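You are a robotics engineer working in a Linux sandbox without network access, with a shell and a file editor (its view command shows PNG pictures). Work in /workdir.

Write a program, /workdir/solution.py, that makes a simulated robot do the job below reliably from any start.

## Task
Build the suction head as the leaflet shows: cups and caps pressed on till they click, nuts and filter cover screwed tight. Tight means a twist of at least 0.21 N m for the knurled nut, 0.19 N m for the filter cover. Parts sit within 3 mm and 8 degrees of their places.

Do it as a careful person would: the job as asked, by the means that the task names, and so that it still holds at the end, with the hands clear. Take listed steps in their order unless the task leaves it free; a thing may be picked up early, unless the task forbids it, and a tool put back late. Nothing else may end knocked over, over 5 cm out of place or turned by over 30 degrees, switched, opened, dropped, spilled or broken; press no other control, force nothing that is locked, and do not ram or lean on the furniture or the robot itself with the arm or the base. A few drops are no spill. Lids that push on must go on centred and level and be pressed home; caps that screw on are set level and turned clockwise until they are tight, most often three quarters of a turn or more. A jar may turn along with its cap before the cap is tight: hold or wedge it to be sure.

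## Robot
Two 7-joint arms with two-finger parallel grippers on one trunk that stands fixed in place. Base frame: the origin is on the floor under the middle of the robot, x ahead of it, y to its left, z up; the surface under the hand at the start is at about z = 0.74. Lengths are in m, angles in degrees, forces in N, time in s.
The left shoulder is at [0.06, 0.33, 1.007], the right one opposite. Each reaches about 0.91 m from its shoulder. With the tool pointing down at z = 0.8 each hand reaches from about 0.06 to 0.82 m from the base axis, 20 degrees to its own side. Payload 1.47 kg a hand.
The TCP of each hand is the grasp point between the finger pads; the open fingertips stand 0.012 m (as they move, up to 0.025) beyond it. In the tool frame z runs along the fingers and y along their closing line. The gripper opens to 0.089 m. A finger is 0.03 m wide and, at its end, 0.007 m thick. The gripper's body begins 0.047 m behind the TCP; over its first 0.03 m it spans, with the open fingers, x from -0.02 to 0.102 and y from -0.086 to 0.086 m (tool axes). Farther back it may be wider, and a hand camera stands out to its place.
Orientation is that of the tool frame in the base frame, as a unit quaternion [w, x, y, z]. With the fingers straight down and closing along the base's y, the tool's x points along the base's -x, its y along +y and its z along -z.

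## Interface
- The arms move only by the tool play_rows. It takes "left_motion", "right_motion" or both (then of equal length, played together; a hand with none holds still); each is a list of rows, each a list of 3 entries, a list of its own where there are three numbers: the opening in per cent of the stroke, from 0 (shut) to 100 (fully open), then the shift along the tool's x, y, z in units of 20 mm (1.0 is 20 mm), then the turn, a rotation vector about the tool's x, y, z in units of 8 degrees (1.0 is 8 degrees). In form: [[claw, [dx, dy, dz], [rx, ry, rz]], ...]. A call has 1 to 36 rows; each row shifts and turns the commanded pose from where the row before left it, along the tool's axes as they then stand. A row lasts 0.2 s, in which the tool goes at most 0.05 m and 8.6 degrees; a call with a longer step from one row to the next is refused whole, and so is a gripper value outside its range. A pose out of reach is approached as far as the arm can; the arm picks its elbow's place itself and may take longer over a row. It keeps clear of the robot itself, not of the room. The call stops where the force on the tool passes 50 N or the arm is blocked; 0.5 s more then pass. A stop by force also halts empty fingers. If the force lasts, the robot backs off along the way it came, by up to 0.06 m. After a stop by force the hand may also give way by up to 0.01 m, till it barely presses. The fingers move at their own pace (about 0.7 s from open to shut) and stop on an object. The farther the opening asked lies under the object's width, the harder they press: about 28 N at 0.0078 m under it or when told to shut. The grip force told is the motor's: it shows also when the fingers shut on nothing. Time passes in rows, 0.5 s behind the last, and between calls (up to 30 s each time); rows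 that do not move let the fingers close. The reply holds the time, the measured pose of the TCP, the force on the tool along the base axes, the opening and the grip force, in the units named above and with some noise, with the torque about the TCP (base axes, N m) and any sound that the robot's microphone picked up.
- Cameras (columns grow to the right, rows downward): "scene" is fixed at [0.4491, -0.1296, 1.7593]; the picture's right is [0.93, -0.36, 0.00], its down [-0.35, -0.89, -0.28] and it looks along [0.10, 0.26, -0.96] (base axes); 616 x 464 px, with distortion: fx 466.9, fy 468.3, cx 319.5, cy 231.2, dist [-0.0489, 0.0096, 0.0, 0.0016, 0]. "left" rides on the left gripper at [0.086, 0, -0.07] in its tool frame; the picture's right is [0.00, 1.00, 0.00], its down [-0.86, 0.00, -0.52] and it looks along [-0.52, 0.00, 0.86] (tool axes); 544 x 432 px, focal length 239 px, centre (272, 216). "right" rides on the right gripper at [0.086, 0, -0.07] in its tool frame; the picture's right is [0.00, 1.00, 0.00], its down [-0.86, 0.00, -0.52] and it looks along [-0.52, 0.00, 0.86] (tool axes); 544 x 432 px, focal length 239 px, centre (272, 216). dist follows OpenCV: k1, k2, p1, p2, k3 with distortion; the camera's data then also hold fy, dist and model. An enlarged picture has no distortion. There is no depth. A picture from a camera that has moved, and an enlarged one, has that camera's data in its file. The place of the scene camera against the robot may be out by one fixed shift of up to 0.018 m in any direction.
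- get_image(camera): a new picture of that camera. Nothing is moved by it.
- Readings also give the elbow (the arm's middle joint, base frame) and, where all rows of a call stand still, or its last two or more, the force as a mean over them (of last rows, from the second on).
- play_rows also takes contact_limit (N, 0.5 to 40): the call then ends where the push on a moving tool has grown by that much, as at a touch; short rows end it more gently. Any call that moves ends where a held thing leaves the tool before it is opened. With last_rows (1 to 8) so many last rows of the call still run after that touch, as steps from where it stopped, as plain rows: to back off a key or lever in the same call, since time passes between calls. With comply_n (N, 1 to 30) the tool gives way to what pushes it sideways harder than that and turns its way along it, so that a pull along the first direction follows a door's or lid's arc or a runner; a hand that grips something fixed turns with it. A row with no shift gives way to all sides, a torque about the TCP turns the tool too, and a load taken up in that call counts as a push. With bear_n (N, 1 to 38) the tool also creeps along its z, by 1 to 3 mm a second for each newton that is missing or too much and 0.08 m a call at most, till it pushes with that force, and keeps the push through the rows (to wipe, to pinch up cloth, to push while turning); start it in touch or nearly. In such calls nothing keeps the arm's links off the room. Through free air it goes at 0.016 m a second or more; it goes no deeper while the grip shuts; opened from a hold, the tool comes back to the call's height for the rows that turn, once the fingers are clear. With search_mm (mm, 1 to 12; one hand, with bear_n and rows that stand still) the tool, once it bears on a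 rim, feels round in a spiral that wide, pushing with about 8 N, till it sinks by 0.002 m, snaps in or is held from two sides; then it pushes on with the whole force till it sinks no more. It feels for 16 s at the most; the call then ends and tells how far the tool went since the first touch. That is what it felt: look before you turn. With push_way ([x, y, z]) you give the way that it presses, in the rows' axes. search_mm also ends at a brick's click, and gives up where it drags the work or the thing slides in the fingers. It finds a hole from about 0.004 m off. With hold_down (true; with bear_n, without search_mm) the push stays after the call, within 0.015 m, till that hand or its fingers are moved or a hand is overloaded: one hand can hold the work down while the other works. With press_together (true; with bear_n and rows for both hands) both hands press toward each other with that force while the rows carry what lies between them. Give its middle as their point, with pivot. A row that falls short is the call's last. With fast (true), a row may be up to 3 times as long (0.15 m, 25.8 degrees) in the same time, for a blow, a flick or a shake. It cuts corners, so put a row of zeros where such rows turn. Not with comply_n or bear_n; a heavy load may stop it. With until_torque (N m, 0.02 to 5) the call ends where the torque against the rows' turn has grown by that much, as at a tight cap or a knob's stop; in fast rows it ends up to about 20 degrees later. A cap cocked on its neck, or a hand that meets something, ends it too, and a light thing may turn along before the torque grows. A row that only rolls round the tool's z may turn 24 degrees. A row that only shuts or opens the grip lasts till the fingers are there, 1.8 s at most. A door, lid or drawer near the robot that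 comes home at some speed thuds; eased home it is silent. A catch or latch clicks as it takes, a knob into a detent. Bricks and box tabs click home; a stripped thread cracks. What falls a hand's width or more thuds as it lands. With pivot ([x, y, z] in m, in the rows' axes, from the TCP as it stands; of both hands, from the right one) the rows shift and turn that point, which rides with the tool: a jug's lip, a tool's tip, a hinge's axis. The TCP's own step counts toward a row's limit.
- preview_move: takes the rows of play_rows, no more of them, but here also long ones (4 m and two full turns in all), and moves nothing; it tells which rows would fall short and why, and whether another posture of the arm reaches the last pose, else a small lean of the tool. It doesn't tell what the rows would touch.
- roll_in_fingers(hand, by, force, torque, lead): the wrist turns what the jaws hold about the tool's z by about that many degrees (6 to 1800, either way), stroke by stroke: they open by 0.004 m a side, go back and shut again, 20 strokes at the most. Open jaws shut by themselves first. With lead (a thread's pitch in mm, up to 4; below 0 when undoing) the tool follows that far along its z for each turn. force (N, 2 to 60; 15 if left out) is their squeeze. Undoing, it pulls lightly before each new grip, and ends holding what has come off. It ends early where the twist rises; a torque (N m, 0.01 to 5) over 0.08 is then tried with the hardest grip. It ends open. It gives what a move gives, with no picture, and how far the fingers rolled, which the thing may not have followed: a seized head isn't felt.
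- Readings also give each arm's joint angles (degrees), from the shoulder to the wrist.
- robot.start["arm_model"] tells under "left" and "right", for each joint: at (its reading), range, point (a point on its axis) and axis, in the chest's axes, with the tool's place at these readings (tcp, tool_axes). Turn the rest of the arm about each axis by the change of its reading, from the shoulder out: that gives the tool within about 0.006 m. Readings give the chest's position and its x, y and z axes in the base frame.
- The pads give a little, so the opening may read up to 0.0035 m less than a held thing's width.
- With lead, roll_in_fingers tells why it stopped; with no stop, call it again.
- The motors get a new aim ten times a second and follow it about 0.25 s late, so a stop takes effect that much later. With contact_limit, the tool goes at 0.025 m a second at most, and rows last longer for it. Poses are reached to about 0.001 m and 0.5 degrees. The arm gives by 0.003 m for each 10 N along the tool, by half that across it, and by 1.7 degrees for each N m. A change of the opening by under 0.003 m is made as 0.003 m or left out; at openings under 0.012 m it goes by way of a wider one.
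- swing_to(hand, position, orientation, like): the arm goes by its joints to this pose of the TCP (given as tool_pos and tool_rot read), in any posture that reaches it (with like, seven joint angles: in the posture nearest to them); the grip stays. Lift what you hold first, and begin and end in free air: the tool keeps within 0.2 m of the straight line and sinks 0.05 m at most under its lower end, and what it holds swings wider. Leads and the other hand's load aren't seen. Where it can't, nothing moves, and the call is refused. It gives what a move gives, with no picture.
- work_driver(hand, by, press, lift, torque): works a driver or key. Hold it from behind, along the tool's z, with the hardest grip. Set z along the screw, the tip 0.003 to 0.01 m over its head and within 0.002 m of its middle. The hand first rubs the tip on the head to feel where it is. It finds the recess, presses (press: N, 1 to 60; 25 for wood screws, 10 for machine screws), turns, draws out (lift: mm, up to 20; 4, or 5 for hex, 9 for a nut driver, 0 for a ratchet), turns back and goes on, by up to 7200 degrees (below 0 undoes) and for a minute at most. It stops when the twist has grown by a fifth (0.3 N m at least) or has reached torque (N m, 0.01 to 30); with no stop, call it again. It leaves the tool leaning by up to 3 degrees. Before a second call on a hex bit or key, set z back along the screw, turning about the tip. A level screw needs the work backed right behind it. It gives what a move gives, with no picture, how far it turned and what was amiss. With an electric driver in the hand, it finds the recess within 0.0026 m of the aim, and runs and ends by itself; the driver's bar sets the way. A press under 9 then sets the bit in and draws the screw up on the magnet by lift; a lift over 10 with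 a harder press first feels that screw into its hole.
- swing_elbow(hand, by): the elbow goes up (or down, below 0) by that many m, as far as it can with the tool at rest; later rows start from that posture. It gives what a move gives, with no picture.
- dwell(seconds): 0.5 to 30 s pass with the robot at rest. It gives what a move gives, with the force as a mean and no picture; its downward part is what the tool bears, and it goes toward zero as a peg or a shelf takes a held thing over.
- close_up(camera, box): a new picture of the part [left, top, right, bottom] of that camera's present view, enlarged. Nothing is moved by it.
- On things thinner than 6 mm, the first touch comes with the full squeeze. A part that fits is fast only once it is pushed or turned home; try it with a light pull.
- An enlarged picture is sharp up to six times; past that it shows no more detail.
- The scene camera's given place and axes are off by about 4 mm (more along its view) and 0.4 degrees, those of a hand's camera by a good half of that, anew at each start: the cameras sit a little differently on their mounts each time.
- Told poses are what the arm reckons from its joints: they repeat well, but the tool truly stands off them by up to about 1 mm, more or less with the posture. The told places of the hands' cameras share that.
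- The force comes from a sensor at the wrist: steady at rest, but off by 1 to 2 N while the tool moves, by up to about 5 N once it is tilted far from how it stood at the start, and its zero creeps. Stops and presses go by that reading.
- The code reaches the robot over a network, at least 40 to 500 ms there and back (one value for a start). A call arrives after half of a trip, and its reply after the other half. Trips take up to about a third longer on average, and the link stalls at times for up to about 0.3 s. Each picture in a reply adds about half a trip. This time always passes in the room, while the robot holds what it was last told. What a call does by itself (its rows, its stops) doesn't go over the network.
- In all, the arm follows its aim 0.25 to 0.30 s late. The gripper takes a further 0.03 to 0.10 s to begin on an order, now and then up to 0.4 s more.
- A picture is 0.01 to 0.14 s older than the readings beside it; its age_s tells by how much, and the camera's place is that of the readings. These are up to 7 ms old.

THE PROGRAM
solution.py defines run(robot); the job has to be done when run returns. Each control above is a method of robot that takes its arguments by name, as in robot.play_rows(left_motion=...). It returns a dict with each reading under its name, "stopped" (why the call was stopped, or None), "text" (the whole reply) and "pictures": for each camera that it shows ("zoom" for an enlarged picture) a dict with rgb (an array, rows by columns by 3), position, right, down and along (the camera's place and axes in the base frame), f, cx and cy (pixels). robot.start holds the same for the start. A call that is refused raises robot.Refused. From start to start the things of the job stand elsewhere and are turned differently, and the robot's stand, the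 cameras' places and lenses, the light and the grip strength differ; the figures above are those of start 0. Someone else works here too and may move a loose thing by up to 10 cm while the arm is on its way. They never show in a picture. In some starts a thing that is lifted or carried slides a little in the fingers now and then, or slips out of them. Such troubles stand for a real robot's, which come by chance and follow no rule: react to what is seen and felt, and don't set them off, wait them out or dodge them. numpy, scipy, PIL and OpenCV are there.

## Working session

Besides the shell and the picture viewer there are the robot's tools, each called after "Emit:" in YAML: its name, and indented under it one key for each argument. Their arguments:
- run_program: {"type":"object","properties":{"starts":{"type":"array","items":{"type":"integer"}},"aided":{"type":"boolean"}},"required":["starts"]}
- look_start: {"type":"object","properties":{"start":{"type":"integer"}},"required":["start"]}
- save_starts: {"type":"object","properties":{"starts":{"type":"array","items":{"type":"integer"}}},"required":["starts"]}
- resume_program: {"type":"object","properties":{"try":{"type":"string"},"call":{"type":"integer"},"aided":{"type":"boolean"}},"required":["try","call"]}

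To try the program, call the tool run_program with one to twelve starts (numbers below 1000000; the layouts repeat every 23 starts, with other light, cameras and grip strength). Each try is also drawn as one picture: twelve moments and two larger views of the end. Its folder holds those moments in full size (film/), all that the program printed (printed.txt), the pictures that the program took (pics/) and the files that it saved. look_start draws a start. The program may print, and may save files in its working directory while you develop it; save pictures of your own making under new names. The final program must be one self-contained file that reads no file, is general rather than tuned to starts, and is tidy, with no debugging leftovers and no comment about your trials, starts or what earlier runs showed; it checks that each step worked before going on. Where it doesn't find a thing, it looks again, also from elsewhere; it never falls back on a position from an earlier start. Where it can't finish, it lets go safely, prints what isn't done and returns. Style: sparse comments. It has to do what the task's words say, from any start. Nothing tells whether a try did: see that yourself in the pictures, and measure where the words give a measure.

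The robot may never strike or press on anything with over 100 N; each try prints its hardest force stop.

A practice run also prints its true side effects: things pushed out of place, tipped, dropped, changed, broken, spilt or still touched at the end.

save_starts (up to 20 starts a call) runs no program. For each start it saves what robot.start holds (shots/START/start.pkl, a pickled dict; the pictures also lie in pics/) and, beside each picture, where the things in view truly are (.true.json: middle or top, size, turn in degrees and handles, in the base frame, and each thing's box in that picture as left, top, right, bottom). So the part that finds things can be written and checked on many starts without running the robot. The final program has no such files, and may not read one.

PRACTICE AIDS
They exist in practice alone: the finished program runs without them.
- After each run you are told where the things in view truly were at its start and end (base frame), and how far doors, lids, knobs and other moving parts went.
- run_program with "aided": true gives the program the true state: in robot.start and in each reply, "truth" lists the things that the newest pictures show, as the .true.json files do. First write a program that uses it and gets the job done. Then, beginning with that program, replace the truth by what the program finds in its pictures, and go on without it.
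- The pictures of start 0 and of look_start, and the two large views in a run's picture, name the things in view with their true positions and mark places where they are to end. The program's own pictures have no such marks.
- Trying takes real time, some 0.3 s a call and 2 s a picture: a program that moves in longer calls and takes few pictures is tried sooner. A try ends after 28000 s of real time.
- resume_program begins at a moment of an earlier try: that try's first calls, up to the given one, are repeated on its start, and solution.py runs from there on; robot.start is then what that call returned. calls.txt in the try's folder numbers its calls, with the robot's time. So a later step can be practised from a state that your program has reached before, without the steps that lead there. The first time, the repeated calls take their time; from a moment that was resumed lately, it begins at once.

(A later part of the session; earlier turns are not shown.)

```bash
cd /workdir && cat src/c_arm.py src/d_plan.py
```

```text
# ---------------------------------------------------------------- moving

class Chain:
    """Kinematics of one arm."""

    def __init__(self, start, side):
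        model = start['arm_model'][side]
        axes, chest = np.array(start['chest axes']).T, np.array(start['chest position'])
        self.sign = 1 if side == 'left' else -1
        self.shoulder = chest + axes @ (0.06, 0.33 * self.sign, 0)
        self.zero, self.limits = np.array(model['at']), np.array(model['range'])
        self.pivots = np.array(model['point']) @ axes.T + chest
        self.axes = np.array(model['axis']) @ axes.T
        self.axes /= norm(self.axes)[:, None]
        self.tcp = axes @ model['tcp'] + chest
        self.tool = Rotation.from_matrix(axes @ np.array(model['tool_axes']).T).as_matrix()

    def forward(self, q):
        turns = Rotation.from_rotvec(self.axes * np.radians(q - self.zero)[:, None]).as_matrix()
        R, t, pivots, axes = np.eye(3), np.zeros(3), [], []
        for turn, pivot, axis in zip(turns, self.pivots, self.axes):
            pivots.append(R @ pivot + t)
            axes.append(R @ axis)
            R, t = R @ turn, t + R @ (pivot - turn @ pivot)
        return R @ self.tcp + t, R @ self.tool, np.array(pivots), np.array(axes)

    def stretch(self, p, R):
        """Distance from the shoulder to the wrist; the straight arm spans 0.649."""
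        d = p - 0.269 * R[:, 2] - self.shoulder
        along = d @ R[:, 2]
        return np.hypot(along, norm(d - along * R[:, 2]) - 0.076)

    def solve(self, p, R, seed=None):
        """Joint angles with the elbow up and away from all limits, or None."""
        if seed is None:
            seed = np.array([-self.sign * bearing(p - 0.269 * R[:, 2] - self.shoulder), 20, 0, 90, 0, 70, 0])
            _, now, _, axes = self.forward(seed)
            seed[6] = bearing(now.T @ R[:, 0]) * np.sign(axes[6] @ now[:, 2])
        q, free = np.array(seed, float), [0, 1, 3, 4, 5, 6]
        for _ in range(40):
            at, now, pivots, axes = self.forward(q)
            error = np.r_[p - at, 0.3 * Rotation.from_matrix(R @ now.T).as_rotvec()]
            if norm(error) < 2e-4:
                q[6] = (q[6] + 180) % 360 - 180
                inside = (q > self.limits[:, 0] + 6).all() and (q < self.limits[:, 1] - 6).all()
                return q if inside and q[3] > 33 and abs(q[4]) < 110 else None
            J = np.vstack([np.cross(axes, at - pivots).T, 0.3 * axes.T])[:, free]
            step = np.degrees(J.T @ np.linalg.solve(J @ J.T + 1e-4 * np.eye(6), error))
            q[free] += step * min(1, 25 / np.abs(step).max())
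        return None


@lru_cache(maxsize=64)
def hand_shape(gap):
    """Points on the fingers, and on the rest of the hand, in the tool frame."""
    y, across = gap / 2, np.linspace(-0.015, 0.015, 5)
    finger = [grid(across, (y, y + 0.007), (FINGERTIP, 0.018)),
              grid(across, (y, y + 0.007, y + 0.0135), (0.011,)),
              grid(across, (y, y + 0.0135), (0.003, -0.005))]
    finger += [grid(across * 1.3, (y + out,), (z,)) for out, z in
               ((0.012, -0.009), (0.022, -0.011), (0.03, -0.02), (0.038, -0.03), (0.045, -0.04), (0.05, -0.048))]
    finger = np.vstack(finger)
    rest = [grid(np.linspace(-0.025, 0.025, 5), np.linspace(-0.053, 0.053, 9), (-0.042,)),
            grid((-0.031, 0.031), np.linspace(-0.053, 0.053, 7), (-0.07, -0.1)),
            grid((-0.058,), (-0.025, 0, 0.025), (-0.08, -0.1, -0.123)),
            [(x, side, z) for side in (-0.012, 0.012) for x, z in
             ((0.098, -0.065), (0.11, -0.085), (0.085, -0.075), (0.072, -0.085), (0.055, -0.105))],
            revolve([(0.042, -0.125), (0.042, -0.15), (0.042, -0.18), (0.055, -0.22), (0.06, -0.27)], 12)]
    return np.vstack([finger, finger * (1, -1, 1)]), np.vstack(rest)


class Link:
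    """The robot, its latest readings and the number of clicks heard so far."""

    def __init__(self, robot):
        self.robot, self.readings, self.clicks = robot, robot.start, 0

    def call(self, control, **arguments):
        reply = getattr(self.robot, control)(**arguments)
        if 'left_tool_pos' in reply:
            self.readings = reply
        heard = ' '.join(line for line in reply['text'].splitlines() if 'heard' in line)
        self.clicks += 'snap' in heard or 'click' in heard
        return reply


class Arm:
    def __init__(self, link, side):
        self.link, self.side = link, side
        self.chain = Chain(link.robot.start, side)
        self.camera = Camera()
        self.aim = self.pose
        self.opening = STROKE
        self.load = None        # the held part, in the tool frame
        self.carry = None       # a tool orientation in which the load is the way up that it is to be put
        self.plate = None       # the plate as this arm's own readings place it
        self.parked = False

    def read(self, name):
        return np.array(self.link.readings[f'{self.side}_{name}'], float)

    @property
    def pose(self):
        w, x, y, z = self.read('tool_rot')
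        return self.read('tool_pos'), Rotation.from_quat([x, y, z, w]).as_matrix()

    @property
    def gap(self):
        return float(self.read('finger_gap'))

    @property
    def holding(self):
        return self.gap > 0.008 and self.read('finger_force') > 1.5

    def check_load(self):
        if self.load is not None and not self.holding:
            name, self.load = self.load.kind.name, None
            raise Retry(f'the {name} slipped out of the fingers')

    def play(self, steps, **options):
        claw = float(np.clip(100 * self.opening / STROKE, 0, 100))
        rows = [[claw, (np.asarray(shift) / 0.02).tolist(), (np.degrees(turn) / 8).tolist()] for shift, turn in steps]
        return self.link.call('play_rows', **{f'{self.side}_motion': rows}, **options)

    def move(self, p, R=None, step=0.025, **options):
        """A straight move; tells whether it ran to its end."""
        p0, R0 = self.aim
        R = R0 if R is None else R
        turn = Rotation.from_matrix(R0.T @ R).as_rotvec()
        n = int(np.clip(np.ceil(max(norm(p - p0) / step, np.degrees(norm(turn)) / 7)), 1, 36))
        frames = [R0 @ Rotation.from_rotvec(turn * i / n).as_matrix() for i in range(n)]
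        reply = self.play([(frame.T @ (p - p0) / n, turn / n) for frame in frames], **options)
        self.aim = self.pose if reply['stopped'] else (np.array(p), R)
        self.check_load()
        return not reply['stopped']

    def go(self, p, R=None):
        """A move through free air that makes sure it arrives."""
        R = self.aim[1] if R is None else R
        for _ in range(3):
            if not self.move(p, R):
                raise Retry('the arm met something on its way')
            at, now = self.pose
            if norm(at - p) < 0.0025 and angle_between(now, R) < 1.2:
                return
            self.aim = at, now
        if norm(at - p) > 0.004:
            raise Retry('the arm falls short of its aim')

    def lift(self, by):
        self.move(self.aim[0] + by * UP)
        if norm(self.pose[0] - self.aim[0]) > 0.0025:
            self.aim = self.pose

    def feel(self, p, limit=4.0, step=0.003):
        """Moves toward p till it gets there (True) or something is truly in the way."""
        for again in range(5):
            before = self.pose[0]
            if self.move(p, step=step, contact_limit=limit):
                return True
            if again and norm(self.pose[0] - before) < 0.0008:
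                break
            step = 0.002
        return False

    def grip(self, opening):
        self.opening = opening
        self.play([(np.zeros(3), np.zeros(3))])

    def bear(self, force, rows=6, **options):
        down = self.pose[1].T @ -UP
        self.play([(np.zeros(3), np.zeros(3))] * rows, bear_n=force, push_way=down.tolist(), **options)
        self.aim = self.pose
        self.check_load()

    def swing(self, p, R, q):
        """A move by the joints; tells whether the robot took it on."""
        x, y, z, w = Rotation.from_matrix(R).as_quat()
        try:
            reply = self.link.call('swing_to', hand=self.side, position=p.tolist(), orientation=[w, x, y, z],
                                   like=q.tolist())
        except self.link.robot.Refused:
            return False
        self.aim = self.pose if reply['stopped'] else (np.array(p), R)
        self.parked = False
        self.check_load()
        if reply['stopped']:
            raise Retry('the arm met something on its way')
        return True

    def roll(self, **arguments):
        reply = self.link.call('roll_in_fingers', hand=self.side, **arguments)
        self.aim, self.opening = self.pose, self.gap
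        return abs(reply.get('fingers rolled', 0)), 'twist' in reply['text']

    def look(self, point=None, zoom=2.0):
        """The whole picture, or an enlarged one around a point."""
        self.link.call('dwell', seconds=0.5)
        p, R = self.pose
        if point is None:
            picture = self.link.call('get_image', camera=self.side)['pictures'][self.side]
        else:
            d = (R.T @ (point - p) - CAMERA) @ CAMERA_AXES
            size = np.array([544, 432])
            half = size / 2 / zoom
            middle = np.clip(size / 2 + 239 * d[:2] / max(d[2], 0.01), half, size - half)
            box = np.clip([middle - half, middle + half], 0, size).ravel().tolist()
            picture = self.link.call('close_up', camera=self.side, box=box)['pictures']['zoom']
        return View(picture, self.camera, (p, R), self.gap)


# ---------------------------------------------------------------- planning

YAWS = range(0, 360, 15)
LEANS = (0, 10, -10, 20, -20, 30, -30, 38, 46, 54)
SKEWS = {0: 0, 90: 1, 13: 1.5, -13: 1.5, 78: 3, 102: 3, 30: 3, -30: 3, 45: 4, -45: 4, 60: 4, -60: 4}   # and their costs
HOVER = 0.06
MARGIN = 0.006      # beside each finger, when they are open round a part


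@dataclass
class Seat:
    kind: Kind
    xy: np.ndarray          # on the plate
    home: float             # height of the part's underside when it is fitted
    rests: float            # where it gets to without being pressed or turned
    rim: float              # where it would stop if it missed
    over: float             # top of what it has to pass over

    def part(self, plate, bottom=None):
        bottom = self.home if bottom is None else bottom
        return Part(self.kind, plate.at(self.xy, bottom + self.kind.height / 2), plate.frame)


SEATS = (
    [Seat(BAR, STUDS.mean(0), 0.778, 0.778, PIN_TIP, PIN_TIP)]
    + [Seat(NUT, xy, 0.794, 0.7996, PIN_TIP, PIN_TIP) for xy in STUDS]
    + [Seat(CAP, xy, 0.783, 0.785, NIPPLE_TIP, NIPPLE_TIP) for xy in NIPPLES[:2]]
    + [Seat(RING, xy, 0.783, 0.783, NIPPLE_TIP, NIPPLE_TIP) for xy in NIPPLES[2:]]
    + [Seat(CUP, xy, 0.795, 0.798, NIPPLE_TIP, NIPPLE_TIP) for xy in NIPPLES[2:]]
    + [Seat(FILTER, PIN, 0.787, 0.787, PIN_TIP, PIN_TIP),
       Seat(COVER, PIN, 0.7785, 0.7845, 0.787, 0.821)])


@dataclass
class Pose:
    arm: Arm
    p: np.ndarray
    R: np.ndarray
    cost: float = 0.0
    gap: float = 0.0
    part: Part = None       # the part where it is taken or put
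    load: Part = None       # the same part in the tool frame
    carry: np.ndarray = None


class Bench:
    """What is known to stand on the table."""

    def __init__(self):
        self.plate = self.leaflet = None
        self.loose, self.fitted, self.overviews = [], [], []
        self.unconfirmed = []   # parts that a closer look did not show
        self.stray = None       # the kind of part that has been dropped, and may be anywhere
        self.clues = []         # outlines of that kind which no resting pose explains

    def missing(self):
        known = [part.kind for part in self.loose + self.fitted]
        return [kind for kind in KINDS if known.count(kind) < kind.count]

    def in_sight(self, view, part):
        others = [other.points() for other in self.loose + self.fitted if other is not part]
        solids = others + ([self.plate.block()] if part.bottom < TABLE + 0.01 else [])
        hidden = view.fingers() | view.cover(solids, 0.002)
        return not view.sample(hidden, part.points(), True).any()

    def in_reach(self, point):
        on_paper = self.leaflet and self.leaflet.distance(point[None])[0] < 0.004
        return 0.15 < point[0] < 1.0 and abs(point[1]) < 0.7 and not on_paper

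    def is_clue(self, outline):
        view, point = outline.view, outline.view.hit(outline.middle, PLATE_TOP - 0.01)
        u, v = outline.middle.astype(int)
        area = outline.area * view.scale(point) ** 2 / np.sort(np.ptp(self.stray.outer, axis=0))[1:].prod()
        return 0.2 < area < 1.6 and outline.free.sum() > 10 and self.in_reach(point) \
            and not view.cover([part.points() for part in self.loose], 0.003)[v, u]

    def find_parts(self, view):
        found = []
        lost = self.stray in self.missing() or any(part.astray for part in self.loose)
        stray = self.stray if lost else None
        for kind, outline, over in find_patches(view, self.plate, self.leaflet, self.fitted, stray):
            floors = [TABLE] * int(not over) + [PLATE_TOP] * (kind is stray)
            parts = [part for part in (identify(outline, kind, floor) for floor in floors) if part
                     and self.in_reach(part.centre) and not (part.astray and self.plate.outside(part.centre))]
            if parts:
                found.append(min(parts, key=lambda part: part.doubt))
            elif kind is stray and self.is_clue(outline):
                self.clues.append(outline)
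        return found

    def update(self, view):
        """Brings the loose parts in line with a view; returns those that it shows."""
        found = self.find_parts(view)
        gone = [part for part in self.loose if view.scale(part.centre) < 0.001 and self.in_sight(view, part)]
        shown = []
        for new in sorted(found, key=lambda part: part.doubt):
            near = [old for old in self.loose if norm(old.centre - new.centre) < 0.45 * (old.kind.width + new.kind.width)]
            old = min(near, key=lambda part: part.doubt, default=None)
            if old in shown or old and old.kind is not new.kind and old.doubt < new.doubt:
                continue
            if view.scale(new.centre) > 0.0005:
                if sum(part.kind is new.kind and norm(part.centre - new.centre) < 0.015 for part in self.unconfirmed) > 2:
                    continue
                if old and old.kind is new.kind and new.doubt > 1.5 * old.doubt \
                        and norm(old.centre - new.centre) < 2 * new.doubt + 0.001:
                    new = old
            self.loose = [part for part in self.loose if part not in near] + [new]
            shown.append(new)
        self.loose = [part for part in self.loose if part in shown or part not in gone]
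        return shown

    def obstacles(self, without=None):
        posts = [post for part in self.loose + self.fitted if part is not without for post in part.posts()]
        for marks, radius, top in ((NIPPLES, 0.005, NIPPLE_TIP), (NIPPLES, 0.0098, 0.783), (STUDS, 0.004, PIN_TIP),
                                   ([PIN], 0.004, PIN_TIP), ([PIN], 0.018, 0.787),
                                   ([(0, PLATE_LOW[1])], 0.02, 0.76)):
            posts += [(x, y, radius, top) for x, y, _ in self.plate.at(marks, 0)]
        return np.array(posts)

    def distances(self, points, posts):
        """From a set of points to the plate, the leaflet and each post near by."""
        low, high = points.min(0), points.max(0)
        posts = posts[((posts[:, :2] > low[:2] - 0.05) & (posts[:, :2] < high[:2] + 0.05)).all(1)]
        beside = np.maximum(norm(points[:, None, :2] - posts[:, :2]) - posts[:, 2], 0)
        to_posts = np.hypot(beside, np.maximum(points[:, 2:] - posts[:, 3], 0)).min(0)
        to_plate = np.hypot(self.plate.outside(points), np.maximum(points[:, 2] - PLATE_TOP, 0)).min()
        to_leaflet = self.leaflet.distance(points).min() - 0.003 if self.leaflet else 1.0
        return np.r_[to_posts, to_plate, to_leaflet]

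    def crowding(self, pose, posts):
        """A cost for how close the hand comes to things; infinite where it would touch."""
        fingers, rest = (pose.p + points @ pose.R.T for points in hand_shape(round(pose.gap, 3)))
        room = np.r_[self.distances(fingers, posts), self.distances(rest, posts) - 0.006]
        if room.min() < 0.0012 or rest[:, 2].min() < TABLE + 0.01:
            return np.inf
        return 3 * (np.clip(1 - room / 0.012, 0, 1) ** 2).sum()

    def is_table(self, xy):
        ring = np.array([*xy, TABLE]) + revolve([(0.07, 0)], 16)
        return np.any([view.sample(view.tint[1] < 0.2, ring) for view in self.overviews], axis=0).mean() > 0.8


def grasp_pose(arm, part, yaw, lean, turn=0, side_lean=0, shift=0.0, rise=0.0, margin=MARGIN):
    """Fingers round a resting part, which is to be put down after leaning `turn` degrees more."""
    level, way = facing(yaw, lean), facing(yaw)[:, 0]
    R = Rotation.from_rotvec(way * np.radians(side_lean)).as_matrix() @ level if side_lean else level
    gap = min(np.ptp(part.points() @ level[:, 1]) + 2 * margin, STROKE)
    tips = grid((-0.015, 0.015), (-gap / 2 - 0.007, gap / 2 + 0.007), (FINGERTIP,))
    p = part.centre - R @ (-0.012 * np.clip(lean / 45, -1, 1), 0, FINGERTIP) + shift * way
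    low = part.lying or part.propped or turn or side_lean
    p[2] = part.bottom + rise + (0.0018 if low else part.kind.hold_at) - (tips @ R[2]).min()
    carry = facing(yaw, lean + turn)
    if turn:
        up = (carry @ R.T)[2]
        spare = ((p + tips @ R.T) @ up).min() - (part.points() @ up).min()
        p += up * (0.0025 - spare)
        if part.lying:
            beyond = (part.centre - p) @ R[:, 2] - FINGERTIP - 0.002
            p -= up * max(beyond, 0) / abs(R[:, 2] @ up)
    load = Part(part.kind, R.T @ (part.centre - p), level.T @ part.frame)
    return Pose(arm, p, R, abs(lean) / 10 + abs(side_lean) / 3, gap, part, load, carry)


def is_firm(grasp):
    """Whether enough of the part's side lies between the pads or, if it is far askew, both corners do."""
    def on_pads(points):
        return (np.abs(points[:, 0]) < 0.013) & (points[:, 2] > -0.005) & (points[:, 2] < FINGERTIP - 0.001)

    part = grasp.part.seen_from(grasp.p, grasp.R)
    axis, length = (part.frame[:, 0], np.ptp(BAR.outer[:, 0])) if part.kind is BAR else (part.frame[:, 2], part.kind.height)
    if 0.3 < abs(axis[1]) < 0.9:
        points = part.points()
        return on_pads(points[[points[:, 1].argmin(), points[:, 1].argmax()]]).all()
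    if abs(axis[1]) > 0.9:
        axis, length = np.array([1, 0, 0]), part.kind.width
    return length * on_pads(part.centre + np.outer(np.linspace(-0.5, 0.5, 40), length * axis)).mean() > 0.0055


class Planner:
    def __init__(self, bench, arms):
        self.bench, self.arms = bench, arms
        self.barred = []

    def bar(self, pose):
        self.barred.append((pose.arm.side, pose.p, pose.R))

    def ranked(self, poses, without=None, sight=False):
        """Those of the poses that are clear and in reach, from above too; the best first."""
        posts = self.bench.obstacles(without)
        rated = []
        for pose in poses:
            arm = pose.arm
            stretch = max(arm.chain.stretch(pose.p + rise * UP, pose.R) for rise in (0, HOVER))
            if stretch > 0.648 or any(side == arm.side and norm(p - pose.p) < 0.02 and angle_between(R, pose.R) < 20
                                      for side, p, R in self.barred):
                continue
            p, R = arm.aim
            there = norm(p - pose.p - HOVER * UP) < 0.03 and angle_between(R, pose.R) < 7
            pose.cost += self.bench.crowding(pose, posts) + max(stretch - 0.62, 0) * 50 + max(0.25 - stretch, 0) * 20 \
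                + angle_between(R, pose.R) / 400 + 0.3 * arm.parked - 0.5 * there
            if sight and pose.cost < np.inf:
                ray = np.linspace(pose.part.centre, pose.p + HOVER * UP + pose.R @ CAMERA, 16)[1:9]
                pose.cost += 2 * np.clip(1 - self.bench.distances(ray, posts).min() / pose.part.kind.width, 0, 1)
            if pose.cost < np.inf:
                rated.append(pose)
        for pose in sorted(rated, key=lambda pose: pose.cost):
            low = pose.arm.chain.solve(pose.p, pose.R)
            high = None if low is None else pose.arm.chain.solve(pose.p + HOVER * UP, pose.R, low)
            if high is not None and np.abs(high - low).max() < 35:
                yield pose

    def best(self, poses, **options):
        return next(self.ranked(poses, **options), None)

    @staticmethod
    def square_yaws(part):
        """Tool yaws at which the fingers close across the part."""
        if part.kind is BAR or part.lying:
            yaw = bearing(part.frame[:, 0 if part.kind is BAR else 2])
            return [yaw, yaw + 180]
        return YAWS

    def seat_pose(self, arm, load, carry, seat):
        goal = seat.part(arm.plate)
        if seat.kind is BAR:
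            yaw = arm.plate.yaw - bearing(carry @ load.frame[:, 0])
            yaws = [yaw, yaw + 180]
        else:
            yaws = YAWS
        gap = np.ptp(load.points()[:, 1]) + 0.01
        frames = [about('z', yaw) @ carry for yaw in yaws]
        return self.best(Pose(arm, goal.centre - R @ load.centre, R, 0, gap, goal, load, carry) for R in frames)

    def grasp_to_fit(self, part, seat):
        """A grasp from which the part can go straight onto its seat."""
        found = []
        for leans in ((0,),) if part.kind.screws else ((0,), (6, -6), (12, -12), (18,)):
            if any(cost < abs(leans[0]) / 10 + 1 for cost, _ in found):
                break
            for arm, lean in itertools.product(self.arms, leans):
                grasp = self.best((grasp_pose(arm, part, yaw, lean) for yaw in self.square_yaws(part)),
                                  without=part, sight=True)
                place = grasp and self.seat_pose(arm, grasp.load, grasp.carry, seat)
                if place:
                    found.append((grasp.cost + place.cost, grasp))
        return min(found, key=lambda entry: entry[0])[1] if found else None

    def grasp_to_turn(self, part):
        """A grasp from which a quarter turn stands the part up, or lays an upturned one down."""
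        poses = []
        tilt = part.kind.lies_at if part.lying else 90
        for arm, yaw in itertools.product(self.arms, self.square_yaws(part)):
            for lean, turn in ((60, -tilt), (53, -tilt), (-30, tilt), (-37, tilt)):
                pose = grasp_pose(arm, part, yaw, lean, turn)
                pose.cost = 1.0 * (turn > 0) + 0.5 * (lean in (53, -37))
                if not (part.lying and part.kind.sided) or (pose.carry @ pose.load.frame)[2, 2] > 0.5:
                    poses.append(pose)
        return self.best(poses, without=part, sight=True)

    def grasp_to_tip(self, part):
        """A grasp on the upper edge of the bar when it is on its side, from which it can be tipped flat."""
        poses = []
        for arm, yaw, tip in itertools.product(self.arms, self.square_yaws(part), (48, -48)):
            pose = grasp_pose(arm, part, yaw, 0, rise=0.011)
            poses.append(replace(pose, carry=pose.R @ about('x', tip)))
        return self.best(poses, without=part, sight=True)

    def grasp_to_shift(self, part):
        """Any grasp that gets the part to a better place: also off its middle, askew or end to end."""
        skews, shifts, side_leans, dear = {0: 0}, [0.005, 0.01], [0], 170
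        if part.kind is BAR:
            shifts, side_leans, dear = [0.02, 0.038], [0, -7, 7, -13, 13], 30
        elif part.lying:
            skews, shifts = SKEWS, shifts + [0.014, 0.018, 0.022]
        offsets = grid([0, *shifts, *np.negative(shifts)], side_leans, (0, 0.007, 0.014) if part.astray else (0,))
        poses = []
        for arm, yaw, skew, lean in itertools.product(self.arms, self.square_yaws(part), skews, LEANS):
            if arm.chain.stretch(part.centre, facing(yaw + skew, lean)) > 0.75:
                continue
            for shift, side_lean, rise in offsets:
                pose = grasp_pose(arm, part, yaw + skew, lean, 0, side_lean, shift, rise, 0.0045)
                pose.cost += skews[skew] + dear * abs(shift) + 100 * rise
                if is_firm(pose):
                    poses.append(pose)
        return self.best(poses, without=part, sight=not part.propped)

    def grasp_onward(self, part, seat):
        if part.propped:
            return None
        if part.ready:
            return self.grasp_to_fit(part, seat)
        return self.grasp_to_tip(part) if part.kind is BAR else self.grasp_to_turn(part)

    def next_grasp(self, parts, seat, shifted):
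        """The next grasp toward filling the seat and whether it leads straight there, or None."""
        options = []
        for part in parts:
            grasp = self.grasp_onward(part, seat)
            if grasp and grasp.cost < 3.5:
                return grasp, part.ready
            if grasp:
                options.append((grasp.cost, grasp, part.ready))
        for part in parts:
            grasp = self.grasp_to_shift(part)
            if grasp:
                options.append((grasp.cost + 1.5 * (1 + shifted), grasp, False))
        return min(options, key=lambda option: option[0])[1:] if options else None

    def spots(self, start, seat):
        """Free places on the table, handy to the seat; the best first."""
        goal = self.bench.plate.at(seat.xy, TABLE)
        helper = min(self.arms, key=lambda arm: norm(arm.chain.shoulder - goal))
        posts = self.bench.obstacles()
        rated = []
        for spot in grid(np.arange(0.3, 0.7, 0.025), np.arange(-0.5, 0.51, 0.025), (TABLE,)):
            reach = norm((spot - helper.chain.shoulder)[:2])
            room = min((norm(posts[:, :2] - spot[:2]) - posts[:, 2]).min(), self.bench.plate.outside(spot) - 0.02)
            if 0.33 < reach < 0.66 and room > (0.075 if seat.kind is BAR else 0.04):
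                rated.append((norm(spot - start) + norm(spot - goal) + 2 * abs(reach - 0.5) - 8 * min(room, 0.1), spot))
        chosen = []
        for _, spot in sorted(rated, key=lambda entry: entry[0]):
            if all(norm(spot - other) > 0.045 for other in chosen) and self.bench.is_table(spot[:2]):
                chosen.append(spot)
                yield spot

    def table_pose(self, arm, load, carry, seat, start):
        """Where to put a held part down so that the next step is possible."""
        gap = min(np.ptp(load.points()[:, 1]) + 2 * MARGIN, STROKE)
        fingers = hand_shape(round(gap, 3))[0]
        options = []
        for spot in itertools.islice(self.spots(start, seat), 10):
            poses = []
            for yaw in range(0, 360, 30):
                R = about('z', yaw) @ carry
                p = spot - R @ load.centre
                p[2] = TABLE - min((load.points() @ R[2]).min(), (fingers @ R[2]).min())
                poses.append(Pose(arm, p, R, 0, gap, load.moved(p, R), load, carry))
            for pose in itertools.islice(self.ranked(poses), 12 if poses[0].part.lying else 2):
                onward = self.grasp_onward(pose.part, seat)
                pose.cost += onward.cost if onward else 100
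                options.append(pose)
                if pose.cost < 2:
                    return pose
        return min(options, key=lambda pose: pose.cost, default=None)
```

```bash
cd /workdir && cat src/e_job.py
```

```text
# ---------------------------------------------------------------- the job

TIGHT = {NUT: 0.21, COVER: 0.19}    # N m
PITCH = {NUT: 1.0, COVER: 2.0}      # mm
NUDGE = {NUT: 3.0, COVER: 1.0}      # degrees


class Job:
    def __init__(self, robot):
        self.link = Link(robot)
        self.arms = [Arm(self.link, side) for side in ('left', 'right')]
        self.active = self.arms[0]
        self.bench = Bench()
        self.planner = Planner(self.bench, self.arms)
        self.todo = list(SEATS)
        self.searches = self.setbacks = self.shifted = 0

    # Getting about

    def headroom(self, arm, path):
        shape = np.vstack([*hand_shape(round(max(arm.gap, arm.opening), 2))] + ([arm.load.points()] if arm.load else []))
        posts = self.bench.obstacles() if self.bench.plate else None
        room = np.inf
        for q in path:
            p, R = arm.chain.forward(q)[:2]
            points = p + shape @ R.T
            low = points[:, 2].min()
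            room = min(room, low - 0.86 if posts is None else min(low - TABLE - 0.01, self.bench.distances(points, posts).min()))
        return room

    def swing_over(self, arm, p, R):
        """Swings to a pose, rising on the way as far as needed; tells whether there was a clear way."""
        p0, R0 = arm.pose
        for rise in (0, 0.02, 0.04, 0.06, 0.09, 0.12, 0.16, 0.2):
            start, end = (at + max(min(p0[2], p[2]) + rise - at[2], 0) * UP for at in (p0, p))
            q0, q1 = arm.read('joint angles'), arm.chain.solve(end, R)
            if start[2] > p0[2]:
                q0 = arm.chain.solve(start, R0, q0)
            if q0 is None or q1 is None or self.headroom(arm, np.linspace(q0, q1, 25)[1:-1]) < 0.018:
                continue
            if start[2] > p0[2]:
                arm.go(start)
            if not arm.swing(end, R, q1):
                halfway = (q0 + q1) / 2
                if not (arm.swing(*arm.chain.forward(halfway)[:2], halfway) and arm.swing(end, R, q1)):
                    return False
            if end[2] > p[2]:
                arm.go(p, R)
            return True
        return False

    def travel(self, arm, p, R):
        """Takes the hand to a pose in free air."""
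        if norm(p - arm.pose[0]) < 0.03 and angle_between(R, arm.pose[1]) < 8:
            arm.go(p, R)
        elif not self.swing_over(arm, p, R):
            self.retreat(arm)
            if not self.swing_over(arm, p, R):
                self.planner.bar(Pose(arm, p - HOVER * UP, R))
                raise Retry('no clear way leads there')

    def retreat(self, arm):
        """Up and toward the shoulder, where the arm is free to swing."""
        p, R = arm.aim = arm.pose
        out = (p - arm.chain.shoulder) * (1, 1, 0)
        arm.move(p + np.clip(0.9 - p[2], 0, 0.06) * UP)
        arm.move(p - out * max(1 - 0.55 / norm(out), 0) + max((0.92 if arm.load else 0.98) - p[2], 0) * UP)
        arm.aim = arm.pose

    def park(self, arm):
        if not arm.parked:
            self.travel(arm, np.array([0.3, 0.6 * arm.chain.sign, 1.02]), facing(180))
            arm.parked = True

    def use(self, arm):
        self.active = arm
        for other in self.arms:
            if other is not arm:
                self.park(other)

    def nearest(self, point):
        return min(self.arms, key=lambda arm: norm(arm.chain.shoulder - point))

    def gaze(self, arm, point, turn, distance, zoom):
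        """A view of a point, with the camera turned by `turn` from the far side of the hand."""
        out = point - arm.chain.shoulder
        for tilt in range(0, 50, 6):
            R = about('z', bearing(out)) @ about('y', -tilt) @ facing(180 + turn)
            p = point - R @ (0.02, 0, distance)
            if arm.chain.stretch(p, R) < 0.635 and arm.chain.solve(p, R) is not None \
                    and self.bench.crowding(Pose(arm, p, R, gap=STROKE), self.bench.obstacles()) < 0.01:
                self.use(arm)
                self.travel(arm, p, R)
                return arm.look(point if zoom > 1 else None, zoom)
        return None

    # Finding things

    def overview(self, arm, shift=(0, 0)):
        self.use(arm)
        if arm.opening < STROKE:
            arm.grip(STROKE)
        views = []
        for x, lean in ((0.46, 14), (0.68, 31)):
            self.travel(arm, np.array([x + shift[0], (0.2 + shift[1]) * arm.chain.sign, 1.02]), facing(180, lean))
            views.append(arm.look())
        if arm.camera.wood is None:
            arm.camera.wood = views[0].table_colour()
        return views

    def calibrate(self, arm):
        sightings = []
        for turn, y in ((-135, 1), (-81, -1), (-27, 1), (27, -1), (81, 1), (135, -1), (45, 0), (-45, 0), (0, 0)):
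            view = self.gaze(arm, self.bench.plate.at((0, 0.06 * y), NIPPLE_TIP), turn, 0.11, 1.8)
            bores = find_bores(view, self.bench.plate) if view else []
            if len(bores) >= 2:
                sightings.append((view, bores))
            if len(sightings) >= (6 if y else 4):
                mount, plate, error = calibrate(sightings, self.bench.plate)
                if error < 0.7:
                    arm.camera.mount, arm.camera.slack = mount, 0.0015
                    arm.plate = self.bench.plate = plate
                    return
        raise GiveUp('the nipples of the plate cannot be made out')

    def get_bearings(self):
        views = []
        for shift in ((0, 0), (0.03, -0.12), (-0.04, 0.12)):
            for arm in self.arms:
                views += self.overview(arm, shift)
            self.bench.plate = find_plate(views)
            if self.bench.plate:
                break
        else:
            raise GiveUp('the plate is not to be found')
        self.bench.overviews = views
        self.bench.leaflet = find_leaflet(views, self.bench.plate)
        for arm in self.arms[::-1]:
            self.calibrate(arm)
        for view in views:
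            view.remount(view.camera.mount)
        self.bench.leaflet = find_leaflet(views, self.bench.plate)
        for view in views:
            self.bench.update(view)

    def search(self, wanted):
        """Looks over the table, from new places each time, till nothing is missing."""
        self.searches += 1
        self.bench.clues = []
        shift = ((0, 0), (0.03, -0.1), (-0.04, 0.12))[self.searches % 3]
        for arm in sorted(self.arms, key=lambda arm: arm.parked):
            for view in self.overview(arm, shift):
                self.bench.update(view)
            if not self.bench.missing():
                return
        places = [self.bench.plate.at((0, y), PLATE_TOP) for y in (0.08, -0.02, -0.12)]
        for point in places + list(grid((0.42, 0.75), (0.4, 0.13, -0.13, -0.4), (TABLE,))):
            if wanted not in self.bench.missing():
                return
            near = point[2] > TABLE
            view = self.gaze(self.nearest(point), point, (0, 80, -80)[self.searches % 3], 0.17 - 0.04 * near, 1 + near / 2)
            if view:
                self.bench.update(view)
            if point is places[-1] or not near:
                self.follow_clues()

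    def follow_clues(self):
        """Looks at unexplained patches from several sides, to find a dropped part that leans on something."""
        bench, tried = self.bench, []
        for clue in sorted(bench.clues, key=lambda outline: -outline.free.sum()):
            point = clue.view.hit(clue.middle, PLATE_TOP - 0.005)
            if bench.stray not in bench.missing() or len(tried) > 2 or any(norm(point - old) < 0.04 for old in tried):
                continue
            tried.append(point)
            outlines = []
            for turn in (0, 110, -110, 55, -55):
                bench.clues = []
                view = self.gaze(self.nearest(point), point, turn, 0.12, 1.5) if len(outlines) < 3 else None
                if view:
                    bench.update(view)
                if bench.stray not in bench.missing():
                    return
                near = [outline for outline in bench.clues if norm(view.hit(outline.middle, point[2]) - point) < 0.04]
                outlines += sorted(near, key=lambda outline: -outline.area)[:1]
            part = len(outlines) > 1 and fit_freely(outlines, bench.stray, point)
            if part:
                bench.loose.append(part)
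        bench.clues = []

    def review(self, kind):
        """Looks closely at each known part of a kind, and forgets those that do not show."""
        self.planner.barred.clear()
        self.bench.unconfirmed.clear()
        for part in [part for part in self.bench.loose if part.kind is kind]:
            view = self.gaze(self.nearest(part.centre), part.centre, (0, 80, -80)[self.searches % 3], 0.12, 1.5)
            if view and part not in self.bench.update(view) and part in self.bench.loose:
                self.bench.loose.remove(part)
                self.bench.unconfirmed += [part] * 3

    # Handling

    def choose(self, seat):
        goal = self.bench.plate.at(seat.xy, TABLE)
        parts = sorted((part for part in self.bench.loose if part.kind is seat.kind),
                       key=lambda part: (not part.ready, norm(part.centre - goal)))
        return (self.planner.next_grasp([part for part in parts if part.astray], seat, self.shifted)
                or self.planner.next_grasp([part for part in parts if not part.astray], seat, self.shifted)
                or (None, False))

    def approach(self, seat):
        """Hovers over a part till a fresh look agrees with the planned grasp."""
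        checked = None
        for _ in range(10):
            grasp, direct = self.choose(seat)
            if grasp is None:
                self.review(seat.kind)
                self.search(seat.kind)
                raise Retry(f'no {seat.kind.name} was found where it can be taken')
            arm, hover = grasp.arm, grasp.p + HOVER * UP
            if grasp.part is checked and norm(arm.aim[0] - hover) < 0.02 and angle_between(arm.aim[1], grasp.R) < 15:
                return grasp, direct
            self.use(arm)
            if arm.opening < STROKE:
                arm.grip(STROKE)
            self.travel(arm, hover, grasp.R)
            if grasp.part.propped:
                return grasp, direct
            shown = self.bench.update(arm.look(grasp.part.centre, 1.5 if seat.kind is BAR else 2))
            checked = next((part for part in shown if part.kind is seat.kind
                            and norm(part.centre - grasp.part.centre) < 0.02), None)
            if checked is None:
                print(f'The {seat.kind.name} is not where it was; looking again.')
                self.bench.loose = [part for part in self.bench.loose if part is not grasp.part]
                self.bench.unconfirmed.append(grasp.part)
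                self.planner.bar(grasp)
                arm.lift(0.08)
                self.bench.update(arm.look())
                if self.bench.missing():
                    self.search(seat.kind)
        raise Retry(f'the {seat.kind.name} cannot be made out from close by')

    def take(self, grasp):
        arm, part = grasp.arm, grasp.part
        arm.opening = grasp.gap
        arm.go(grasp.p + (part.points()[:, 2].max() - part.bottom + 0.008) * UP, grasp.R)
        arm.grip(grasp.gap)
        self.bench.loose.remove(part)
        if not arm.feel(grasp.p, 5, 0.004) and arm.pose[0][2] > grasp.p[2] + 0.002:
            arm.lift(HOVER)
            raise Retry(f'the fingers met something on their way down to the {part.kind.name}')
        arm.grip(0)
        least = min(part.kind.width, part.kind.height) - part.kind.gives
        if not (arm.holding and least < arm.gap < np.ptp(grasp.load.points()[:, 1]) + 0.003):
            arm.grip(grasp.gap)
            arm.lift(HOVER)
            raise Retry(f'the fingers did not close on the {part.kind.name}')
        arm.load = replace(grasp.load, centre=part.seen_from(*arm.pose).centre * (1, 0, 1))
        arm.carry = grasp.carry
        if part.bottom < PLATE_TOP - 0.01 and arm.plate.outside(part.points()).min() < 0.003:
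            out = arm.plate.beyond(grasp.p)
            arm.move(arm.aim[0] + 0.02 * out / max(norm(out), 0.001) + 0.001 * UP, step=0.005)
        arm.lift(HOVER)

    def has_slid(self, arm):
        kind, (p, R) = arm.load.kind, arm.pose
        if kind in (RING, COVER):
            return False
        view = arm.look(p + R @ arm.load.centre, 1.3 if kind is BAR else 2)
        note('held', arm, view)
        lookalikes = [part.points() for part in self.bench.loose + self.bench.fitted if part.kind is kind]
        slide = slide_in_fingers(view, arm.load, lookalikes + (arm.plate.pins() if kind in (NUT, FILTER) else []))
        L('  slide %s %.1f' % (kind.name, slide * 1e3))
        return abs(slide) > 0.0025

    def let_go(self, arm, gap):
        arm.load = None
        arm.grip(gap)
        p, R = arm.aim
        if abs(R[2, 1]) > 0.5:      # one finger is under the part
            arm.move(p - 0.025 * R[:, 2], step=0.005)
        arm.lift(HOVER)

    def put_down(self, arm, seat):
        pose = self.planner.table_pose(arm, arm.load, arm.carry, seat, arm.pose[0] * (1, 1, 0) + TABLE * UP)
        if pose is None:
            raise GiveUp('there is no free place to put a part down')
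        self.travel(arm, pose.p + HOVER * UP, pose.R)
        if arm.feel(pose.p + 0.015 * UP, 4, 0.005):
            arm.feel(pose.p - 0.006 * UP, 3.5, 0.002)
        part = arm.load.moved(*arm.pose)
        self.bench.loose.append(replace(part, centre=part.centre + (TABLE - part.bottom) * UP, doubt=0.01))
        self.let_go(arm, pose.gap)

    # Fitting

    def is_on(self, pose, seat, bottom):
        """Whether a look from above shows the part on its seat."""
        part = seat.part(pose.arm.plate, bottom)
        view = pose.arm.look(part.centre, 1.5 if seat.kind is BAR else 3)
        note('seated', pose.arm, view, part)
        L('  share %s %.2f' % (seat.kind.name, share_seen(view, part)))
        return share_seen(view, part) > 0.5

    def insert(self, pose, seat):
        """Lowers the held part onto its seat as far as it goes by itself."""
        arm = pose.arm

        def level(bottom):
            return pose.p + (bottom - seat.home) * UP

        def entered():
            off = arm.pose[0] - level(seat.rests)
            return off[2] < min(0.004, 0.6 * (seat.rim - seat.rests)) and norm(off[:2]) < 0.0056

        self.travel(arm, level(max(seat.over + 0.022, seat.home + 0.045)), pose.R)
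        if self.setbacks < 3 and self.has_slid(arm):
            raise Retry(f'the {seat.kind.name} has slid in the fingers')
        arm.go(level(seat.over + 0.005))
        arm.feel(level(seat.rests - 0.0025), 4, 0.003)
        if not entered():
            print(f'The {seat.kind.name} has not found its seat; feeling for it.')
            arm.bear(9, search_mm=5)
            if not entered():
                arm.feel(np.append(arm.pose[0][:2], level(seat.rests - 0.0025)[2]), 6, 0.002)
        if not entered():
            arm.lift(HOVER)
            raise Retry(f'the {seat.kind.name} does not go onto its seat')

    def regain(self, pose, seat):
        """Takes hold of a part again that lies loose on its seat."""
        arm = pose.arm
        arm.grip(pose.gap)
        self.travel(arm, pose.p + HOVER * UP, pose.R)
        if not self.is_on(pose, seat, seat.rests):
            return False
        if arm.feel(pose.p + (seat.rests - seat.home) * UP):
            arm.grip(0)
        return arm.holding

    def push_home(self, arm, lowest, clicks, most):
        """Pushes down in steps till the click or that force, giving way to the sides."""
        rest, start = arm.read('ft_force'), arm.aim[0]
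        for _ in range(24):
            force = arm.read('ft_force') - rest
            p = arm.pose[0]
            if self.link.clicks > clicks or force[2] > most or p[2] < lowest or norm((p - start)[:2]) > 0.004:
                break
            arm.move(arm.aim[0] + np.append(np.clip(force[:2] * 0.00015, -0.001, 0.001), -0.0025))
        arm.move(np.append(start[:2], max(arm.pose[0][2], arm.aim[0][2])))

    def withstands_pull(self, pose, seat):
        """Tries a part with a light pull; one that comes off stays in the hand."""
        arm = pose.arm
        if not self.regain(pose, seat):
            return False
        rest = arm.read('ft_force')[2]
        for _ in range(7):
            arm.move(arm.aim[0] + 0.001 * UP)
            if rest - arm.read('ft_force')[2] > 10:
                self.let_go(arm, pose.gap)
                return True
        arm.load = pose.load
        arm.lift(HOVER)
        return False

    def press(self, pose, seat, clicks):
        """Presses the part on till it clicks: in the grip and then, if need be, from above."""
        arm = pose.arm
        arm.grip(0)
        self.push_home(arm, pose.p[2] - 0.008, clicks, 22)
        self.let_go(arm, pose.gap)
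        for most in (26, 32, 36):
            if self.link.clicks > clicks or not self.is_on(pose, seat, seat.rests):
                break
            arm.grip(0.022 if seat.kind is CUP else 0.0)
            lean = np.sign(np.round(pose.R[2, 0], 2))
            top = arm.plate.at(seat.xy, seat.home + seat.kind.height) - pose.R @ (-0.012 * lean, 0, FINGERTIP)
            arm.go(top + 0.018 * UP)
            arm.feel(top - 0.001 * UP, 4, 0.002)
            self.push_home(arm, top[2] - 0.005, clicks, most)
            arm.lift(0.02)
            arm.grip(pose.gap)
            arm.go(pose.p + HOVER * UP)
        if self.link.clicks == clicks and not self.withstands_pull(pose, seat):
            raise Retry(f'the {seat.kind.name} did not click')

    def twist(self, arm, kind):
        """Turns on with the full grip till the twist is ample or the fingers slip; gives the twist felt."""
        q = arm.read('joint angles')
        _, R, _, axes = arm.chain.forward(q)
        back = (np.clip(q[6], -130, 130) - q[6]) * np.sign(axes[6] @ R[:, 2])
        arm.move(arm.aim[0], arm.aim[1] @ about('z', back))
        rest, felt = arm.read('torque')[2], [0.0, 0.0]
        arm.grip(0)
        for _ in range(12):
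            arm.move(arm.aim[0], arm.aim[1] @ about('z', NUDGE[kind]))
            felt = sorted(felt + [arm.read('torque')[2] - rest])[-2:]
            if felt[0] > 1.5 * TIGHT[kind]:
                break
        return felt[0]

    def screw(self, pose, seat):
        """Turns the part down its thread till it is tight, or else takes it off again."""
        arm, kind = pose.arm, seat.kind
        needed = 360 * (seat.rests - seat.home) * 1000 / PITCH[kind]
        turned, tight = 0.0, False
        while turned < needed + 1500 and not tight:
            by, rose = arm.roll(by=float(np.clip(needed + 200 - turned, 300, 1800)), torque=TIGHT[kind] + 0.05,
                                lead=PITCH[kind], force=15 if turned < needed + 400 else 25)
            turned += max(by, 100)
            if not arm.holding and arm.pose[0][2] < pose.p[2] - 0.001:
                arm.move(np.append(arm.aim[0][:2], pose.p[2] + 0.001))
            if rose or turned > needed + 150:
                torque = self.twist(arm, kind)
                tight = torque > 1.1 * TIGHT[kind]
                L('  turned %.0f torque %.3f' % (turned, torque))
                arm.grip(pose.gap + 0.004)
        if tight and turned > 0.6 * needed:
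            return arm.lift(HOVER)
        for _ in range(3):
            arm.roll(by=-1800, lead=-PITCH[kind], force=40)
            if arm.holding:
                arm.load = pose.load
                arm.grip(0)
                break
        arm.lift(HOVER)
        if not arm.load and self.is_on(pose, seat, seat.rests):
            raise GiveUp(f'the {kind.name} goes neither home nor off again')
        raise Retry(f'the {kind.name} did not take its thread')

    def fit(self, arm, seat):
        """Puts the held part on its seat and fastens it."""
        pose = self.planner.seat_pose(arm, arm.load, arm.carry, seat)
        if pose is None:
            raise Retry(f'the {seat.kind.name} is not held so that it can be fitted')
        clicks = self.link.clicks
        try:
            self.insert(pose, seat)
        except Retry:
            if arm.load or not self.regain(pose, seat):
                raise
        arm.load = None
        if seat.kind.screws:
            self.screw(pose, seat)
        elif seat.kind in (CAP, CUP):
            self.press(pose, seat, clicks)
        else:
            self.let_go(arm, pose.gap)
            if not self.is_on(pose, seat, seat.home):
                raise Retry(f'the {seat.kind.name} is not on its seat')
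        self.bench.fitted.append(seat.part(arm.plate))

    def recover(self, seat):
        """Puts down what is still held, or looks where it has got to."""
        arm = self.active
        if arm.load:
            return self.put_down(arm, seat)
        self.bench.stray = seat.kind
        arm.grip(STROKE)
        arm.lift(max(0.92 - arm.pose[0][2], 0.005))
        self.bench.update(arm.look())
        if self.bench.missing():
            self.search(seat.kind)

    def fill(self, seat):
        self.setbacks, self.shifted, troubled = 0, 0, False
        self.planner.barred.clear()
        for _ in range(24):
            try:
                if troubled:
                    self.recover(seat)
                    troubled = False
                grasp, direct = self.approach(seat)
                self.take(grasp)
                if direct:
                    return self.fit(grasp.arm, seat)
                self.put_down(grasp.arm, seat)
                self.shifted += 1
            except Retry as setback:
                print(f'Setback: {setback}.')
                self.setbacks, troubled = self.setbacks + 1, True
                if self.setbacks > 7:
                    break
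        raise GiveUp(f'the {seat.kind.name} could not be fitted')

    def build(self):
        self.get_bearings()
        if self.bench.missing():
            self.search(None)
        while self.todo:
            self.fill(self.todo[0])
            kind = self.todo.pop(0).kind
            print(f'Fitted: {kind.name}.')
            if all(seat.kind is not kind for seat in self.todo):
                self.bench.loose = [part for part in self.bench.loose if not part.astray]

    def clear_off(self):
        for arm in self.arms:
            try:
                if arm.load:
                    self.put_down(arm, self.todo[0])
                self.park(arm)
            except (Retry, GiveUp, self.link.robot.Refused) as trouble:
                print(f'The {arm.side} hand stays where it is: {trouble}.')


def run(robot):
    job = Job(robot)
    try:
        job.build()
    except (GiveUp, Retry, robot.Refused) as trouble:
        print(f'Stopping: {trouble}.')
    job.clear_off()
    if job.todo:
        print('Not done: ' + ', '.join(seat.kind.name for seat in job.todo) + '.')
    else:
        print('The suction head is built.')
```

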